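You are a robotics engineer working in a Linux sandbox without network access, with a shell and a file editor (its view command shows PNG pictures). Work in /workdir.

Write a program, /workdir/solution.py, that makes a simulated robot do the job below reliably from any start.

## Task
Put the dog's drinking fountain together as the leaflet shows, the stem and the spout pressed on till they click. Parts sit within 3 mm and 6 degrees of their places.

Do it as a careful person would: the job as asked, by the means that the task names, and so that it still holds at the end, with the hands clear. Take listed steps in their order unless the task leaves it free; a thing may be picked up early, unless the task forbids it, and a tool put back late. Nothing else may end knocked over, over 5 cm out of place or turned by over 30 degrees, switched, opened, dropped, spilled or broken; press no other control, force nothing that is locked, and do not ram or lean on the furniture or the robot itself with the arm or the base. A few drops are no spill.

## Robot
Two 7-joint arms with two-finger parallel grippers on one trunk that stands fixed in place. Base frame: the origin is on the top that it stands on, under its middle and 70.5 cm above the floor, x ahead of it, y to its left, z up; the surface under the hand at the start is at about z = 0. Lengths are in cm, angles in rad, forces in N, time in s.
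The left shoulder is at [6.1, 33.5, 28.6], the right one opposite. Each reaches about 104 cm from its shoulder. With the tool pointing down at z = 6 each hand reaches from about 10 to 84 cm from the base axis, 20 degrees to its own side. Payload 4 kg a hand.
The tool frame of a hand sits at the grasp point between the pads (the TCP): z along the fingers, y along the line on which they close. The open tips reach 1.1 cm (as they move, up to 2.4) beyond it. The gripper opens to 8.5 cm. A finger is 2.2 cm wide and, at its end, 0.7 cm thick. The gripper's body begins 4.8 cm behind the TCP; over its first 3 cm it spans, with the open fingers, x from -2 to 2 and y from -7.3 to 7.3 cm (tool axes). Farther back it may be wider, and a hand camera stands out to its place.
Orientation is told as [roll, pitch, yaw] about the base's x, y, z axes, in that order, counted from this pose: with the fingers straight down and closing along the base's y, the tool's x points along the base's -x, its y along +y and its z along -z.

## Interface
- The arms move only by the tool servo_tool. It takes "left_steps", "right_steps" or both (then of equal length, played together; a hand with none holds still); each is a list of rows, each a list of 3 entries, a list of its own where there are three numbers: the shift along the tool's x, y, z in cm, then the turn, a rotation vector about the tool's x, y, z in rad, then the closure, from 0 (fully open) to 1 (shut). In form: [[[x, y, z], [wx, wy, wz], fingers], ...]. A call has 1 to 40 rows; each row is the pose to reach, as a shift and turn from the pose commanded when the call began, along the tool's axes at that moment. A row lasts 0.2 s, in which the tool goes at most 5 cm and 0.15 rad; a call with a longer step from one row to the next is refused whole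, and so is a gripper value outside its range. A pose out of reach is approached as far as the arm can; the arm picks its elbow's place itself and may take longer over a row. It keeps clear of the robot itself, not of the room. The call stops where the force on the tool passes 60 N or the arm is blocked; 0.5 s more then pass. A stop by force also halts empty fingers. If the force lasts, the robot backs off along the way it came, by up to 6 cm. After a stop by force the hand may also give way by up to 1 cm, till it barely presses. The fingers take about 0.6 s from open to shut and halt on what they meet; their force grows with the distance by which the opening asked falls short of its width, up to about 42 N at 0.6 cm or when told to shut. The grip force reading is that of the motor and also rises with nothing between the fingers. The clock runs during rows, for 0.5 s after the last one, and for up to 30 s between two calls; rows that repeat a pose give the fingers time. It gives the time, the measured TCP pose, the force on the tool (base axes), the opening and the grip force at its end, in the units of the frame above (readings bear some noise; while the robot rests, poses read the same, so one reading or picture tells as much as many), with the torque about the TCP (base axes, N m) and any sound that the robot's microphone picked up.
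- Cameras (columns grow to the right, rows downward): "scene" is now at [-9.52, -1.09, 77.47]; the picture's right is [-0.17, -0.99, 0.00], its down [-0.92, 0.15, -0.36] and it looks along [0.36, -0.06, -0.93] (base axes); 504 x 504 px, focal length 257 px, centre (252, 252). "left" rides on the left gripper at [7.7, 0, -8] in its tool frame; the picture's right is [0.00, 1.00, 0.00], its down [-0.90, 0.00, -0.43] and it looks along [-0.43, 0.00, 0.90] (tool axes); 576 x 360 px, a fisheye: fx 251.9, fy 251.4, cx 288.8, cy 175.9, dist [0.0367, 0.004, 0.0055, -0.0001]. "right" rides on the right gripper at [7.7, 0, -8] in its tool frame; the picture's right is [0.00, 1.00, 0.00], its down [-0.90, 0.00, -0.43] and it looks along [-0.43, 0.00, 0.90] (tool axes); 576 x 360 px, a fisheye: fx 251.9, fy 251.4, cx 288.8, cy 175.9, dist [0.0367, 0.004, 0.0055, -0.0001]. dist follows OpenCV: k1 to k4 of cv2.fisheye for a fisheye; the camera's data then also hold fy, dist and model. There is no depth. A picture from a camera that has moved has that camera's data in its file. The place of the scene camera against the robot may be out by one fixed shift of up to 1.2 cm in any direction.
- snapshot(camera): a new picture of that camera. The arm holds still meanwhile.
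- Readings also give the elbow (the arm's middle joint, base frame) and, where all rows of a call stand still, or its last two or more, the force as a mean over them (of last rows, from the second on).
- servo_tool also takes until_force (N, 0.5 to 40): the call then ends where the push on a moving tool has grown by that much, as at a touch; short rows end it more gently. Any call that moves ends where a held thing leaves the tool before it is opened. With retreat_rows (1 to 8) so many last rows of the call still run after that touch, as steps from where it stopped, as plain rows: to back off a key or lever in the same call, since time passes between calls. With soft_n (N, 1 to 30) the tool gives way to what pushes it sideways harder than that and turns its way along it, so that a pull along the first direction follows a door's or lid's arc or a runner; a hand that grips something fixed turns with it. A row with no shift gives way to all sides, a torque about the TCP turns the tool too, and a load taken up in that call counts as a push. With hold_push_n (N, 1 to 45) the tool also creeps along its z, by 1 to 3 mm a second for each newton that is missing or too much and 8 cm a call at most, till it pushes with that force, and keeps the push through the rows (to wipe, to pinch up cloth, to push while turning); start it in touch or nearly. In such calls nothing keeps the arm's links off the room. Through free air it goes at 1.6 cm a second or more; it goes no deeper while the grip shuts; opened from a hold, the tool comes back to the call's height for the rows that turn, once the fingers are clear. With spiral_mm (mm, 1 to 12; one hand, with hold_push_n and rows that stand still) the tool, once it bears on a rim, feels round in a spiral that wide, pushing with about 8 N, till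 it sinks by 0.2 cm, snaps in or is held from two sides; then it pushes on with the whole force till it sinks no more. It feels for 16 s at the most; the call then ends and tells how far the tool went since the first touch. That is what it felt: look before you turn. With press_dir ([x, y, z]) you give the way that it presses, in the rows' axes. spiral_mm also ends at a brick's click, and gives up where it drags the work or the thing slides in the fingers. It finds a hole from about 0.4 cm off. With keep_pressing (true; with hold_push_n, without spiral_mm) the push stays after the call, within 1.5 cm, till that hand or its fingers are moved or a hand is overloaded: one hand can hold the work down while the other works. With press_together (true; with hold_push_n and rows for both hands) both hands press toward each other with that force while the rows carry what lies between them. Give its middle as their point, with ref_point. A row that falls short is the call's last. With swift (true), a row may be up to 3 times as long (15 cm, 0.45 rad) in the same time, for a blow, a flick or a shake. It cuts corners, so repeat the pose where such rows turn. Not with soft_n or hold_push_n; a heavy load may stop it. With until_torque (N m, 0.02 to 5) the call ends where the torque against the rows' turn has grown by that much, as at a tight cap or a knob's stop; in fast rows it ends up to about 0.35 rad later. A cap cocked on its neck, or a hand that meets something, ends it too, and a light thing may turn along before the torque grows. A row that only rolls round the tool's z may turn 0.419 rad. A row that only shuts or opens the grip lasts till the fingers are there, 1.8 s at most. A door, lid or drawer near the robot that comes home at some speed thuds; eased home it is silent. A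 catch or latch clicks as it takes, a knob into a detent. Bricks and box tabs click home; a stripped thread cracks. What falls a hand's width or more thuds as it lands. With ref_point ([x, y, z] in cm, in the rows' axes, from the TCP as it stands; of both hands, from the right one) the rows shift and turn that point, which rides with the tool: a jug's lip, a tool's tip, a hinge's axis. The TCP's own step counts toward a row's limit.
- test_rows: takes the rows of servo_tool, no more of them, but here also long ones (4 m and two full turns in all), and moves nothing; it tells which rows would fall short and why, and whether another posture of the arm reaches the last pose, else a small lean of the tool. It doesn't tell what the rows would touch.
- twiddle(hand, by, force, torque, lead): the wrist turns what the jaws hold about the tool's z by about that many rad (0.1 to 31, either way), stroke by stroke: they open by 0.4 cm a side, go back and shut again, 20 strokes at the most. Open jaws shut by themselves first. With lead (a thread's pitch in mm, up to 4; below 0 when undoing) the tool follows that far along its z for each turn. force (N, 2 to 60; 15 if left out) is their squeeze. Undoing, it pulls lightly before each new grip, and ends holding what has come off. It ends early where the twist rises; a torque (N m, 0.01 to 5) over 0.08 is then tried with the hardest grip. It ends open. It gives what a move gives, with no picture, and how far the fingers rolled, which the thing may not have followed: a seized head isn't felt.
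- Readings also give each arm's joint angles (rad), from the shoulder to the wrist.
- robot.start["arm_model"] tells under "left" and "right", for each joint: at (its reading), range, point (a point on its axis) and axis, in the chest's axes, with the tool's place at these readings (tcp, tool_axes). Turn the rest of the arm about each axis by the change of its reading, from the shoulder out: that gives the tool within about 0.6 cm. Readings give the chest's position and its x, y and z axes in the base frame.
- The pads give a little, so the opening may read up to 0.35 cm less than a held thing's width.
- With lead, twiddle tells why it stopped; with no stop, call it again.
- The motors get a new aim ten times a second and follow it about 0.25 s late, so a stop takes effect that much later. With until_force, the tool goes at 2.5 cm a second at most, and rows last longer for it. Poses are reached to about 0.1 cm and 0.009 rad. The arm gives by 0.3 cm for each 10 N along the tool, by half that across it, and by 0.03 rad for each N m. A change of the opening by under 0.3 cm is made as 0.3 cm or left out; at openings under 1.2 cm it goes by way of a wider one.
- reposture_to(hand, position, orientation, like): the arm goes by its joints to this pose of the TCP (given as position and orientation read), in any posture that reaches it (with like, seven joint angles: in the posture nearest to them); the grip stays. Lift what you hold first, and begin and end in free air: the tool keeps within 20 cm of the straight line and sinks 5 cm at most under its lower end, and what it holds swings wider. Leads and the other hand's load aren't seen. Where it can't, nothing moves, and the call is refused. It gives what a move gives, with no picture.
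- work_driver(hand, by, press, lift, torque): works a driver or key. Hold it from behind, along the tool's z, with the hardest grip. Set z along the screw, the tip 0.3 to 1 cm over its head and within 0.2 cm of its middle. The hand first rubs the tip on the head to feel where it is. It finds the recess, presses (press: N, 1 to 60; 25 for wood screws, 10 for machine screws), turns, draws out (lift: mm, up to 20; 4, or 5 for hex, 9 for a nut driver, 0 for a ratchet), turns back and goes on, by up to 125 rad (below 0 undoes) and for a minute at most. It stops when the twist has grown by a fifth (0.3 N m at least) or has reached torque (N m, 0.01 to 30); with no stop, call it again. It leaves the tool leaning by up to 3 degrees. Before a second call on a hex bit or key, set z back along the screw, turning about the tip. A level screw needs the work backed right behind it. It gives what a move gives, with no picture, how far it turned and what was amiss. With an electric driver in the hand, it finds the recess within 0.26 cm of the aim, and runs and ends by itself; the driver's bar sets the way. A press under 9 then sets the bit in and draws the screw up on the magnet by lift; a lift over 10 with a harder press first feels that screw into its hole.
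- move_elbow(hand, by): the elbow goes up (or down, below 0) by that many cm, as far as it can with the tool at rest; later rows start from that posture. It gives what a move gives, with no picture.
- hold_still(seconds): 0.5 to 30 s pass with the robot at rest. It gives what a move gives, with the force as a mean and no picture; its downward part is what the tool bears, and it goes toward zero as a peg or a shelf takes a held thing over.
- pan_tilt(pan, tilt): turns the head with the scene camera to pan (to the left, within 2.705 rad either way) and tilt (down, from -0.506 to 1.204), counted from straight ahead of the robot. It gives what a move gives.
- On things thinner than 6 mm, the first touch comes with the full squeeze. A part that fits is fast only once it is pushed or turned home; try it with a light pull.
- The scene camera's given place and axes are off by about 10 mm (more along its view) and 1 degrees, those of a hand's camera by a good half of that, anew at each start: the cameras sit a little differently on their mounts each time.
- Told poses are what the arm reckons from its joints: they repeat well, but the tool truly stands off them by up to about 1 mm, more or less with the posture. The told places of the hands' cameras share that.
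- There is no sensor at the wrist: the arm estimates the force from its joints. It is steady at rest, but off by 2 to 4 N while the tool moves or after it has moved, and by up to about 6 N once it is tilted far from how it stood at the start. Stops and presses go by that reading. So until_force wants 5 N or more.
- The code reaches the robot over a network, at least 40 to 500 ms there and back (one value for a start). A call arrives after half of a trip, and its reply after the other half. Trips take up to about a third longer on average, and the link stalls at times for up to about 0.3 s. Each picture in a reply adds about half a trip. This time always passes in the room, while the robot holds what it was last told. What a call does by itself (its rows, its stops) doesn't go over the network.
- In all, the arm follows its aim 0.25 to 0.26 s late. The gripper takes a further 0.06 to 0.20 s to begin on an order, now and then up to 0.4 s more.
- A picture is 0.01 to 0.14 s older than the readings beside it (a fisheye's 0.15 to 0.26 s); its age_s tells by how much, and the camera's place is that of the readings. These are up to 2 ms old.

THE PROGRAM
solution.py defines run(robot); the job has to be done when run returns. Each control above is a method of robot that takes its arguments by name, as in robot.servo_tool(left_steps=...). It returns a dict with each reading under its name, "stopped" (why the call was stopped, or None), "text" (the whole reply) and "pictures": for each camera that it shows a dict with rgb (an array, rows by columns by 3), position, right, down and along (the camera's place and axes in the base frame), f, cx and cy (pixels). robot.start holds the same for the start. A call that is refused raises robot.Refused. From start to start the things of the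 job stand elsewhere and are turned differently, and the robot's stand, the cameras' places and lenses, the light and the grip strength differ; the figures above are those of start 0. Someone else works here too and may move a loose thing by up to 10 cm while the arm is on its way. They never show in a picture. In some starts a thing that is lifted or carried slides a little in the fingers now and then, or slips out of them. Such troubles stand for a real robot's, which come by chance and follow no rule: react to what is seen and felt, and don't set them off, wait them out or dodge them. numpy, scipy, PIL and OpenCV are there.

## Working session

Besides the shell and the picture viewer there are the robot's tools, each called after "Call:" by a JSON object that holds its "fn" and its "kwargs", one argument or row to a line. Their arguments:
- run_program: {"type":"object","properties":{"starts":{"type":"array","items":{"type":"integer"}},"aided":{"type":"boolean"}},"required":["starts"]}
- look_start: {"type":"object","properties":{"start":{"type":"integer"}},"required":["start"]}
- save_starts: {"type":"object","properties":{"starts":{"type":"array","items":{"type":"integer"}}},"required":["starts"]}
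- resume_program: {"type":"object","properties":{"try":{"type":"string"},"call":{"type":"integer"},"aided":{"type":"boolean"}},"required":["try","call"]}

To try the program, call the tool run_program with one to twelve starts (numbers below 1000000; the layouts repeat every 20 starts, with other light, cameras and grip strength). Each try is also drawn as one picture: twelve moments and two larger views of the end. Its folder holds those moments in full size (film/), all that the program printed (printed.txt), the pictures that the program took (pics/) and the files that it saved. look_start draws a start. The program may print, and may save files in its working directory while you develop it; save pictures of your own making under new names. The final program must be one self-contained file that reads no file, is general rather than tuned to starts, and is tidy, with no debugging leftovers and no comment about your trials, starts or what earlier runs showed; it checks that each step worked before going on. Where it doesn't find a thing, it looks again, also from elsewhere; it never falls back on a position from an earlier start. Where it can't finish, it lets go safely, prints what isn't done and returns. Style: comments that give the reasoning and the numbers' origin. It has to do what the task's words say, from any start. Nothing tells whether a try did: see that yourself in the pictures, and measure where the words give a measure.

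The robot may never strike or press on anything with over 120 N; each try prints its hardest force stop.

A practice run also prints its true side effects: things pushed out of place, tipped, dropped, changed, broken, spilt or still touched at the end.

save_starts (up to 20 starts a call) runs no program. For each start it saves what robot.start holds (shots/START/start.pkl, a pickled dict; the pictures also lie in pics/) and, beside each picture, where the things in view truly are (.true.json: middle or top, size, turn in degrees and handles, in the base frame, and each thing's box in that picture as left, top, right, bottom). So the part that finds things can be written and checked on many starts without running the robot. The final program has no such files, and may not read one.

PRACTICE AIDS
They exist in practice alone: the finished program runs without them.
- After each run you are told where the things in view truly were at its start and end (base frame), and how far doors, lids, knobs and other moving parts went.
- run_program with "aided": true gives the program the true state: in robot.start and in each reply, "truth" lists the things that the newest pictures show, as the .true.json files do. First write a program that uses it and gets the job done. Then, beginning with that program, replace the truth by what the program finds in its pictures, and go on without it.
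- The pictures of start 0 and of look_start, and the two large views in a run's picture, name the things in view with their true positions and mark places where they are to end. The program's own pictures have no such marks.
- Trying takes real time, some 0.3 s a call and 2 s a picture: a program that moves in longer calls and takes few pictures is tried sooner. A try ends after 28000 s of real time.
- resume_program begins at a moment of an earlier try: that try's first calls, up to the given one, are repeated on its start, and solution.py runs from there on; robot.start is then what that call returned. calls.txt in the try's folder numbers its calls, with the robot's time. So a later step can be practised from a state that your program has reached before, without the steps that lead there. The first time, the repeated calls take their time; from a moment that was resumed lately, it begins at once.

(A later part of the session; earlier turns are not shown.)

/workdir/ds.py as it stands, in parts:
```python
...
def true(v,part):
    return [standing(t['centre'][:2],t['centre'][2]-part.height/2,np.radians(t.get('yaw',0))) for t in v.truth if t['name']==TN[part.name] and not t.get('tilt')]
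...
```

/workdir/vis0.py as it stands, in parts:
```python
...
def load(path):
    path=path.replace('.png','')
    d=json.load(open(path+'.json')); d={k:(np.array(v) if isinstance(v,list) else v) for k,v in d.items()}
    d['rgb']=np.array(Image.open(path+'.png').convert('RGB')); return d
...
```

```bash
cd /workdir && cat dev.py t11.py t13.py rp.py; cat runs/019_start11/dev.txt | cut -c1-170 | head -120
```

```text
import json,pickle,glob,sys,time
from PIL import Image
exec(compile('\n'.join(open('/workdir/src/'+f).read() for f in ('head.py','a_geometry.py','b_vision.py','c_arm.py','d_job.py')),'ALL','exec'))
np.set_printoptions(precision=3,suppress=True,linewidth=170)
from vis0 import load
def overlay(v,items,z=3,crop=None):
    im=cv2.resize(v.rgb.astype(np.uint8),None,fx=z,fy=z,interpolation=cv2.INTER_CUBIC); U=[]
    for shape,T,others in items:
        rows=v.edges(shape,T,others)
        if not len(rows): continue
        px,n=v.trace(rows,T); ok=v.snap_to_edges(rows,T,1.0)[2]; U.append(px)
        for u,o in zip(px,ok): cv2.circle(im,(int((u[0]+.5)*z),int((u[1]+.5)*z)),1,(0,255,0) if o else (255,0,0),-1)
    if crop and U:
        U=np.vstack(U); c=((U.min(0)+U.max(0))/2*z).astype(int); h=int((U.max(0)-U.min(0)).max()*z*0.6)+10
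        return Image.fromarray(im).crop((c[0]-h,c[1]-h,c[0]+h,c[1]+h)).resize((crop,crop),Image.LANCZOS)
    return Image.fromarray(im)
def sheet(ims,cols,out='/workdir/v/a.png'):
    w=max(i.width for i in ims);h=max(i.height for i in ims); W=Image.new('RGB',(w*cols,h*((len(ims)+cols-1)//cols)))
    for k,i in enumerate(ims): W.paste(i,((k%cols)*w,(k//cols)*h))
    W.save(out)
from ds import *
from PIL import ImageDraw
def drops():
    out=[]
    for run in ('020_start17','020_start18','020_start19','020_start41'):
        V=views(run)
        for l in open('runs/'+run+'/dev.txt'):
            m=re.match(r' drop (\d+) (.*?) \[.*\] -> \[(.*)\] (\d+)',l)
            if m:
                c=int(m[1]); ks=[k for k in V if k>=c][:4]
                out.append((run,c,next(p for p in PARTS if p.name==m[2]),np.array(m[3].split(),float),int(m[4]),[V[k] for k in ks]))
    return out
if __name__=='__main__':
    ims=[]
    for run,c,part,p,tilt,vs in drops():
        if tilt>3:
            v=vs[1]; u=v.project(p).astype(int); h=int(30+6*max(part.height,17*part.swivels))
            im=Image.fromarray(v.rgb.astype(np.uint8)).crop((u[0]-h,u[1]-h,u[0]+h,u[1]+h)).resize((250,250),Image.LANCZOS); ImageDraw.Draw(im).text((3,3),'%s %d %s %d'%(run[-2:],c,part.name,tilt),fill=(255,255,0)); ims.append(im)
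    sheet(ims,5)
from t11 import *
from multiprocessing import Pool
D=[d for d in drops() if d[4]>3 and len(d[5])==4]
def one(k):
    run,c,part,p,tilt,vs=D[k]; t0=time.process_time()
    b=[t for t in vs[1].truth if t['name']=='fountain basin']; others=[]
    if b: B=standing(b[0]['centre'][:2],0,np.radians(b[0]['yaw'])); others=[(BASIN,B),(LEDGE_BLOCKS,B)]
    rough=standing(p[:2]+[1,-1],0.4)
    f=explore(vs[1:],part.shape,rough,1.0 if part.shape in(HOLDER,DISH) else np.pi,others)
    print(run[-2:],c,part.name,'sup %.2f ev %.0f'%(f.support,f.evidence),'err',(apply(f.pose,UP*part.height/2)-p).round(2),'tilt %.0f/%d'%(np.degrees(tilt_of(f.pose)),tilt),'cpu %.0f'%(time.process_time()-t0),flush=True)
    return overlay(vs[2],[(part.shape,f.pose,others)],z=4,crop=250)
cv2.setNumThreads(1)
with Pool(4) as P: sheet(P.map(one,range(len(D))),5)
"""replay: python3 rp.py RUN [call numbers whose notes/fits are drawn...]; uses the run's own solution.py unless NEW=1"""
import sys,glob,os
from dev import *
import dev
G=dev.__dict__
class Done(BaseException): pass
class Fake:
    class Refused(Exception): pass
    def __init__(s,log): s.log=log; s.i=0; s.start=log[0][2]
    def __getattr__(s,n):
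        def f(**kw):
            s.i+=1
            if s.i>=len(s.log) or s.log[s.i][0]!=n or s.i>STOP: print('diverged/ended at',s.i,n); raise Done
            return s.log[s.i][2]
        return f
run_dir=glob.glob('runs/'+sys.argv[1]+'*')[0]; want=[int(a) for a in sys.argv[2:]]; STOP=max(want) if want else 1e9
fake=Fake(pickle.load(open(run_dir+'/log.pkl','rb')))
G['REPLAY']=1; exec(open('src/z_dev.py' if os.environ.get('NEW') else run_dir+'/solution.py').read(),G)
ims=[]; note0=G['Job'].note
def note(self,kind,part,*a):
    note0(self,kind,part,*a)
    if fake.i in want and part is not None and kind not in('down','calib') and a[1] is not None: ims.append(overlay(a[0],[(part.shape,a[1],())],z=4,crop=380))
G['Job'].note=note
try: G['run'](fake)
except Done: pass
if ims: sheet(ims[:12],min(4,len(ims)))
   repost 6.3 left [-1.248, 0.545, -1.824, 1.803, 0.527, 1.501, 2.185] [11.48, 53.6, 64.9]
   repost 22.3 right [-1.243, 0.553, -1.826, 1.803, 0.532, 1.503, 2.175] [11.71, -53.91, 64.7]
  .10 calib  right [0.22 0.64 0.94] [-2.  2. -6.] [24.2  -8.21  0.1 ] [[24.1, -8.1, 3.5]]
  .12 basin  0.90 [24.18 -8.24  0.  ] err [ 0.08 -0.14] yaw -0.2
  .19 calib  left [ 0.43 -0.16 -0.62] [-1.  3.  4.] [24.11 -8.08 -0.04] [[24.1, -8.1, 3.5]]
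  .21 basin  0.96 [24.11 -8.08  0.  ] err [0.01 0.02] yaw 0.0
  .23 spot pump 1.00 [20.9  21.47  0.4 ] err [ 0.1   0.07 -0.  ] tilt 0/0
  .23 spot foam sleeve 0.95 [20.39 30.96  0.4 ] err [-0.01  0.06  0.  ] tilt 0/0
  .23 spot stem 0.96 [21.3  13.52  0.4 ] err [ 0.1   0.12 -0.05] tilt 0/0
  .23 spot filter holder 0.83 [30.38 27.95  0.4 ] err [0.08 0.05 0.  ] tilt 0/0 yaw -0.2
  .23 spot spout 1.00 [31.28 13.51  0.4 ] err [ 0.08  0.11 -0.05] tilt 0/0
  .25 above pump 0.91 [20.83 21.44  0.4 ] err [ 0.03  0.04 -0.  ] tilt 0/0
  .27 over pump 0.87 [20.85 21.42  0.4 ] err [ 0.05  0.02 -0.  ] tilt 0/0
  .29 both pump 0.00 [20.85 21.44  0.42] err [0.05 0.04 0.02] tilt 0/0
  .29 pregrip pump 0.91 [-0.43  0.03  3.84] err [ 0.07  0.02 -0.  ] tilt 0/0
  .31 grip pump 0.72 [-0.42  0.02  3.88] err [ 0.06  0.01 -0.01] tilt 1/0
  .34 grip pump 0.88 [-0.43 -0.02  3.87] err [ 0.05 -0.02 -0.02] tilt 1/0
  .34 basin  1.00 [24.15 -8.08  0.04] err [0.05 0.02] yaw 0.0
  .36 grip pump 0.56 [-0.43 -0.05  3.88] err [ 0.02 -0.08 -0.05] tilt 1/0
  .38 down pump short -0.05 F [ 0.9 -1.5  1.1] at [24.14 -8.14  0.75] lean 0.18
  .44 basin  1.00 [24.14 -8.08 -0.04] err [0.04 0.02] yaw 0.0
  .44 check pump 0.72 [24.07 -7.95  0.88] err [0.01 0.07 0.08] tilt 2/0
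  .44 level pump 0.93 [24.13 -8.06  0.8 ] err [ 0.03  0.04 -0.  ] tilt 0/0
  .48 above foam sleeve 0.99 [20.4  30.95  0.4 ] err [0.   0.05 0.  ] tilt 0/0
  .50 over foam sleeve 1.00 [20.42 30.97  0.4 ] err [0.02 0.07 0.  ] tilt 0/0
  .52 both foam sleeve 0.00 [20.4  30.95  0.39] err [-0.    0.05 -0.01] tilt 0/0
  .52 pregrip foam sleeve 1.00 [-0.55 -0.04  2.69] err [-0.01  0.05  0.  ] tilt 0/0
  .54 grip foam sleeve 1.00 [-0.55 -0.    2.75] err [ 0.08  0.   -0.02] tilt 1/0
  .57 grip foam sleeve 0.97 [-0.54 -0.    2.75] err [ 0.04 -0.03  0.06] tilt 1/0
  .57 basin  1.00 [24.28 -8.13  0.05] err [ 0.18 -0.03] yaw 0.0
  .59 grip foam sleeve 1.00 [-0.54 -0.    2.75] err [ 0.04  0.02 -0.04] tilt 1/0
   #61 t=115.5 ['stopped in row 7 (left hand): the held thing left the tool; the commanded pose is now the measured one']
  .62 down foam sleeve short 0.06 F [ 0.8 -2.5  0.8] at [24.25 -8.12  3.26] lean 0.36
  .68 basin  1.00 [24.13 -8.08  0.  ] err [0.03 0.02] yaw 0.0
  .68 check foam sleeve 0.87 [24.11 -8.13  1.61] err [-0.   -0.02  0.01] tilt 1/0
  .68 level foam sleeve 1.00 [24.1  -8.11  1.6 ] err [ 0.   -0.01  0.  ] tilt 0/0
  .72 above stem 1.00 [21.31 13.41  0.4 ] err [ 0.11  0.01 -0.05] tilt 0/0
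  .74 over stem 0.97 [21.28 13.45  0.4 ] err [ 0.08  0.05 -0.05] tilt 0/0
  .76 both stem 0.00 [21.31 13.43  0.27] err [ 0.11  0.03 -0.18] tilt 0/0
  .76 pregrip stem 0.96 [0.07 0.04 5.07] err [-0.04  0.06 -0.05] tilt 0/0
  .78 grip stem 1.00 [ 0.08 -0.03  5.08] err [-0.02  0.01 -0.03] tilt 1/1
  .81 grip stem 0.97 [0.08 0.03 5.08] err [0.02 0.08 0.03] tilt 1/0
  .81 basin  0.98 [24.18 -8.15  0.05] err [ 0.08 -0.05] yaw 0.0
  .83 grip stem 1.00 [ 0.08 -0.02  5.08] err [0.03 0.03 0.  ] tilt 1/0
  .85 down stem short 0.14 F [-0.9  0.6  2.7] at [24.15 -8.2   4.34] lean 0.01
   pressed 15
   #87 t=150.6 ['heard: snap']
   pressed 25
  .94 basin  1.00 [24.2  -8.1   0.01] err [0.1 0. ] yaw 0.0
  .94 check stem 0.90 [24.22 -8.13  4.07] err [ 0.04 -0.04 -0.18] tilt 0/0
  .94 level stem 1.00 [24.26 -8.14  4.2 ] err [ 0.06 -0.04 -0.05] tilt 0/0
  .98 above filter holder 0.85 [30.32 27.95  0.4 ] err [0.02 0.05 0.  ] tilt 0/0 yaw -0.1
  .100 over filter holder 0.85 [30.35 28.    0.4 ] err [0.05 0.1  0.  ] tilt 0/0 yaw -0.2
  .102 both filter holder 0.00 [30.31 27.96  0.42] err [0.01 0.06 0.02] tilt 0/0 yaw -0.1
  .102 pregrip filter holder 0.84 [ 0.01 -0.02  3.58] err [0.01 0.09 0.  ] tilt 0/0 yaw -0.1
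  .104 grip filter holder 0.86 [0.05 0.   3.55] err [0.01 0.05 0.05] tilt 1/0 yaw -0.3
  .107 grip filter holder 0.80 [0.05 0.   3.55] err [-0.03 -0.   -0.02] tilt 1/0 yaw 0.5
  .107 basin  1.00 [24.06 -8.04 -0.02] err [-0.04  0.06] yaw 0.0
  .107 mate stem 0.92 [24.15 -8.06  4.2 ] err [-0.05  0.04 -0.05] tilt 0/0
  .109 grip filter holder 0.82 [0.06 0.   3.54] err [0.06 0.08 0.1 ] tilt 1/0 yaw -0.0
  .111 down filter holder short 0.06 F [0.2 0.2 0.9] at [24.16 -8.1   5.26] lean 0.00
  .117 basin  1.00 [24.15 -8.08  0.02] err [0.05 0.02] yaw 0.0
  .117 check filter holder 0.81 [24.19 -8.07  5.21] err [0.08 0.03 0.01] tilt 0/0 yaw -0.0
  .117 level filter holder 0.82 [24.2  -8.08  5.2 ] err [ 0.1   0.02 -0.  ] tilt 0/0 yaw -0.0
  .120 spot first filter 0.86 [ 22.3  -30.85   0.4 ] err [ 0.1  -0.15  0.  ] tilt 0/0
  .120 spot second filter 0.80 [ 31.29 -30.84   0.4 ] err [ 0.09 -0.14  0.  ] tilt 0/0
  .120 spot dish 0.83 [ 26.82 -45.32   0.4 ] err [ 0.12 -0.12  0.  ] tilt 0/0
  .122 above first filter 1.00 [ 22.32 -30.82   0.4 ] err [ 0.12 -0.12  0.  ] tilt 0/0
  .124 over first filter 1.00 [ 22.29 -30.81   0.4 ] err [ 0.09 -0.11  0.  ] tilt 0/0
  .126 both first filter 0.00 [ 22.35 -30.83   0.21] err [ 0.15 -0.13 -0.19] tilt 0/0
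  .126 pregrip first filter 0.97 [-0.57  0.02  3.36] err [ 0.11 -0.12  0.  ] tilt 0/0
  .128 grip first filter 0.98 [-0.57 -0.    3.44] err [ 0.11 -0.15 -0.05] tilt 1/0
  .131 grip first filter 0.98 [-0.57 -0.01  3.44] err [ 0.08 -0.11 -0.05] tilt 1/0
  .131 basin  1.00 [24.18 -8.18  0.04] err [ 0.08 -0.08] yaw 0.0
  .131 mate stem 0.87 [24.26 -8.23  4.2 ] err [ 0.06 -0.13 -0.05] tilt 0/0
  .131 mate filter holder 0.82 [24.23 -8.15  5.2 ] err [ 0.13 -0.05  0.  ] tilt 0/0 yaw -0.2
  .133 grip first filter 0.93 [-0.58 -0.    3.47] err [ 0.15 -0.06 -0.09] tilt 1/0
  .135 down first filter short -0.06 F [1.2 0.6 0.8] at [22.97 -4.12  5.54] lean 0.30
  .141 basin  0.99 [24.2  -8.19 -0.03] err [ 0.1  -0.09] yaw 0.0
  .141 check first filter 0.80 [22.95 -4.18  5.41] err [ 0.08 -0.16 -0.19] tilt 2/0
  .141 level first filter 0.86 [23.02 -4.13  5.6 ] err [ 0.12 -0.13 -0.  ] tilt 0/0
  .145 above second filter 0.98 [ 31.32 -30.88   0.4 ] err [ 0.12 -0.18  0.  ] tilt 0/0
  .147 over second filter 1.00 [ 31.28 -30.82   0.4 ] err [ 0.08 -0.12  0.  ] tilt 0/0
  .149 both second filter 0.00 [ 31.35 -30.84   0.28] err [ 0.15 -0.14 -0.12] tilt 0/0
  .149 pregrip second filter 1.00 [0.08 0.09 3.23] err [ 0.09 -0.1   0.  ] tilt 0/0
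  .151 grip second filter 0.97 [ 0.08 -0.01  3.28] err [ 0.08 -0.1  -0.04] tilt 1/0
  .154 grip second filter 0.96 [ 0.08 -0.01  3.28] err [ 0.09 -0.09 -0.1 ] tilt 1/0
  .154 basin  1.00 [24.18 -8.27 -0.02] err [ 0.08 -0.17] yaw 0.0
  .154 mate stem 0.81 [24.25 -8.31  4.2 ] err [ 0.05 -0.21 -0.05] tilt 0/0
  .154 mate filter holder 0.93 [24.24 -8.34  5.2 ] err [ 0.14 -0.24 -0.  ] tilt 0/0 yaw 0.1
  .156 grip second filter 0.95 [ 0.07 -0.01  3.31] err [ 0.12 -0.11 -0.12] tilt 1/0
  .158 down second filter short -0.10 F [0.5 0.1 0.6] at [ 25.5  -12.28   5.5 ] lean 0.01
  .164 basin  1.00 [24.2  -8.23  0.  ] err [ 0.1  -0.13] yaw 0.0
  .164 check second filter 0.87 [ 25.41 -12.29   5.47] err [ 0.06 -0.08 -0.13] tilt 2/0
  .164 level second filter 0.86 [ 25.52 -12.26   5.6 ] err [ 0.12 -0.06 -0.  ] tilt 0/0
  .168 above dish 0.86 [ 26.79 -45.32   0.4 ] err [ 0.09 -0.12  0.  ] tilt 0/0
  .170 over dish 0.88 [ 26.78 -45.36   0.4 ] err [ 0.08 -0.16  0.  ] tilt 0/0
  .172 both dish 0.00 [ 26.83 -45.38   0.32] err [ 0.13 -0.18 -0.08] tilt 0/0
  .172 pregrip dish 0.88 [-0.18  0.04  3.19] err [ 0.13 -0.19  0.  ] tilt 0/0
  .174 grip dish 0.92 [-0.14  0.    3.27] err [ 0.1  -0.2  -0.06] tilt 1/0
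  .177 grip dish 0.36 [-0.16 -0.01  3.23] err [ 0.13 -0.1   0.43] tilt 1/0
  .177 basin  1.00 [24.18 -8.24 -0.04] err [ 0.08 -0.14] yaw 0.0
  .177 mate stem 0.66 [24.29 -8.27  4.2 ] err [ 0.09 -0.17 -0.05] tilt 0/0
  .177 mate filter holder 0.90 [24.28 -8.21  5.2 ] err [ 0.18 -0.11  0.  ] tilt 0/0 yaw -0.2
  .179 grip dish 0.40 [-0.19 -0.02  3.25] err [ 0.13 -0.08  0.42] tilt 1/0
  .181 down dish short 0.44 F [0.5 1.5 0.6] at [24.28 -8.23  8.64] lean 0.06
   #182 t=301.8 ['the right tool went since the first touch: [0.1, 0.06, -0.02]']
  .182 down dish short 0.43 F [0.6 0.9 4.5] at [24.43 -8.15  8.63] lean 0.06
the dish stops 0.4 cm above its place; lining it up again
  .186 grip dish 0.40 [-0.19 -0.03  3.27] err [ 0.22 -0.16  0.42] tilt 1/0
  .186 basin  1.00 [24.23 -8.27 -0.06] err [ 0.13 -0.17] yaw 0.0
  .186 mate stem 0.68 [24.28 -8.34  4.2 ] err [ 0.18 -0.14 -0.05] tilt 0/0
  .186 mate filter holder 0.86 [24.22 -8.31  5.2 ] err [ 0.22 -0.11  0.  ] tilt 0/0 yaw 0.0
  .188 grip dish 0.50 [-0.2  -0.04  3.3 ] err [ 0.16 -0.13  0.39] tilt 1/0
  .191 down dish short 0.33 F [ 1.1 -0.7  1.2] at [24.24 -8.33  8.53] lean 0.06
  .197 basin  1.00 [24.23 -8.21 -0.03] err [ 0.13 -0.11] yaw 0.0
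  .197 check dish 0.87 [24.15 -8.32  8.09] err [ 0.15 -0.13 -0.11] tilt 0/0
  .197 level dish 0.87 [24.17 -8.31  8.2 ] err [ 0.17 -0.11  0.  ] tilt 0/0
  .202 above spout 1.00 [31.27 13.42  0.4 ] err [ 0.07  0.02 -0.05] tilt 0/0
  .204 over spout 0.98 [31.23 13.45  0.4 ] err [ 0.03  0.05 -0.05] tilt 0/0
```

View /workdir/start0/pics/000_scene.png

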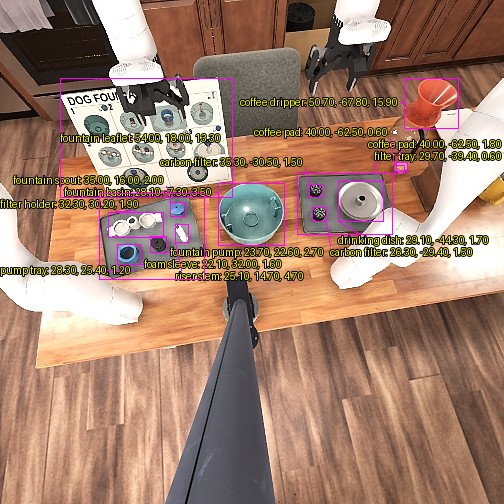

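```bash
cd /workdir && python3 - <<'E'
import json,glob,numpy as np
for s in range(20):
    T={}
    for f in glob.glob(f'shots/{s}/pics/*.true.json'):
        d=json.load(open(f)); d=d if isinstance(d,list) else d.get('things',d)
        for t in d: T.setdefault(t['name'],t)
    if s==0: print(T['fountain leaflet']); print(list(T))
    l=T['fountain leaflet']
    oth=[(n[:12],t['centre'],t['size'][:2]) for n,t in T.items() if not any(k in n for k in ('fountain','tray','filter','foam','riser','dish'))]
    o=max(oth,key=lambda a:a[1][1]+max(a[2])/2) if oth else None
    print(s,l['centre'],l['size'],l.get('yaw'),'|',o)
E
```

```text
{'name': 'fountain leaflet', 'centre': [54.0, 18.0, 13.3], 'size': [42.0, 19.3, 26.5], 'yaw': -90.0, 'tilt': 0, 'foot_top_z': [0.0, 26.5], 'box': [60, 78, 232, 197]}
['fountain basin', 'fountain pump', 'foam sleeve', 'filter holder', 'drinking dish', 'carbon filter', 'riser stem', 'fountain spout', 'fountain leaflet', 'pump tray', 'filter tray', 'coffee dripper', 'coffee pad']
0 [54.0, 18.0, 13.3] [42.0, 19.3, 26.5] -90.0 | ('coffee pad', [40.0, -62.5, 1.8], [3.9, 3.9])Traceback (most recent call last):
  File "<stdin>", line 9, in <module>
KeyError: 'size'
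```

```bash
cd /workdir && python3 - <<'E'
import json,glob,numpy as np
for s in range(20):
    T={}
    for f in glob.glob(f'shots/{s}/pics/*.true.json'):
        d=json.load(open(f)); d=d if isinstance(d,list) else d.get('things',d)
        for t in d: T.setdefault(t['name'],t)
    l=T['fountain leaflet']
    oth=[(n[:14],t.get('centre',t.get('top')),t.get('size')) for n,t in T.items() if not any(k in n for k in ('fountain','tray','filter','foam','riser','dish'))]
    oth.sort(key=lambda a:abs(a[1][1]))
    print(s,l['centre'],l.get('yaw'),'|',oth[:2])
E
```

```text
0 [54.0, 18.0, 13.3] -90.0 | [('coffee pad', [40.0, -62.5, 1.8], [3.9, 3.9, 1.2]), ('coffee dripper', [50.7, -67.8, 15.9], [14.3, 11.3, 8.6])]
1 [54.0, 18.0, 13.3] -90.0 | [('coffee pad', [40.0, -62.5, 1.8], [3.9, 3.9, 1.2]), ('coffee carafe', [50.4, -67.7, 5.8], [15.7, 12.0, 11.6])]
2 [49.0, 23.0, 13.3] -90.0 | [('coffee pad', [35.0, -57.5, 1.8], [3.9, 3.9, 1.2]), ('coffee dripper', [45.7, -62.8, 15.9], [14.3, 11.3, 8.6])]
3 [48.4, 24.2, 13.3] -89.0 | [('coffee dripper', [45.7, -62.8, 15.9], [14.3, 11.3, 8.6])]
4 [49.0, 23.0, 13.3] -90.0 | [('coffee dripper', [45.7, -62.8, 15.9], [14.3, 11.3, 8.6])]
5 [54.0, 18.0, 13.3] -90.0 | [('coffee dripper', [50.7, -67.8, 15.9], [14.3, 11.3, 8.6])]
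6 [52.5, 13.8, 13.3] -89.0 | [('coffee pad', [40.0, -67.5, 1.8], [3.9, 3.9, 1.2]), ('coffee carafe', [50.4, -72.7, 5.8], [15.7, 12.0, 11.6])]
7 [54.0, 18.0, 13.3] -90.0 | []
8 [53.6, 19.1, 13.3] -88.0 | []
9 [48.9, 23.6, 13.3] -91.0 | []
10 [54.0, 13.0, 13.3] -90.0 | [('coffee pad', [40.0, -67.5, 1.8], [3.9, 3.9, 1.2]), ('coffee carafe', [50.4, -72.7, 5.8], [15.7, 12.0, 11.6])]
11 [49.0, 18.0, 13.3] -90.0 | [('coffee pad', [35.0, -62.5, 1.8], [3.9, 3.9, 1.2]), ('coffee carafe', [45.4, -67.7, 5.8], [15.7, 12.0, 11.6])]
12 [53.4, 19.3, 13.3] -89.0 | []
13 [53.2, 18.7, 13.3] -90.0 | [('coffee pad', [40.0, -62.5, 1.8], [3.9, 3.9, 1.2]), ('coffee carafe', [50.4, -67.7, 5.8], [15.7, 12.0, 11.6])]
14 [49.0, 18.0, 13.3] -90.0 | [('coffee pad', [35.0, -62.5, 1.8], [3.9, 3.9, 1.2]), ('coffee carafe', [45.4, -67.7, 5.8], [15.7, 12.0, 11.6])]
15 [52.9, 20.0, 13.3] -88.0 | []
16 [54.0, 18.0, 13.3] -90.0 | [('coffee pad', [40.0, -62.5, 1.8], [3.9, 3.9, 1.2]), ('coffee carafe', [50.4, -67.7, 5.8], [15.7, 12.0, 11.6])]
17 [48.8, 23.1, 13.3] -90.0 | [('coffee pad', [35.0, -57.5, 1.8], [3.9, 3.9, 1.2]), ('coffee dripper', [45.7, -62.8, 15.9], [14.3, 11.3, 8.6])]
18 [53.9, 19.9, 13.3] -90.0 | [('coffee pad', [40.0, -62.5, 1.8], [3.9, 3.9, 1.2]), ('coffee carafe', [50.4, -67.7, 5.8], [15.7, 12.0, 11.6])]
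19 [54.0, 18.0, 13.3] -90.0 | []
```

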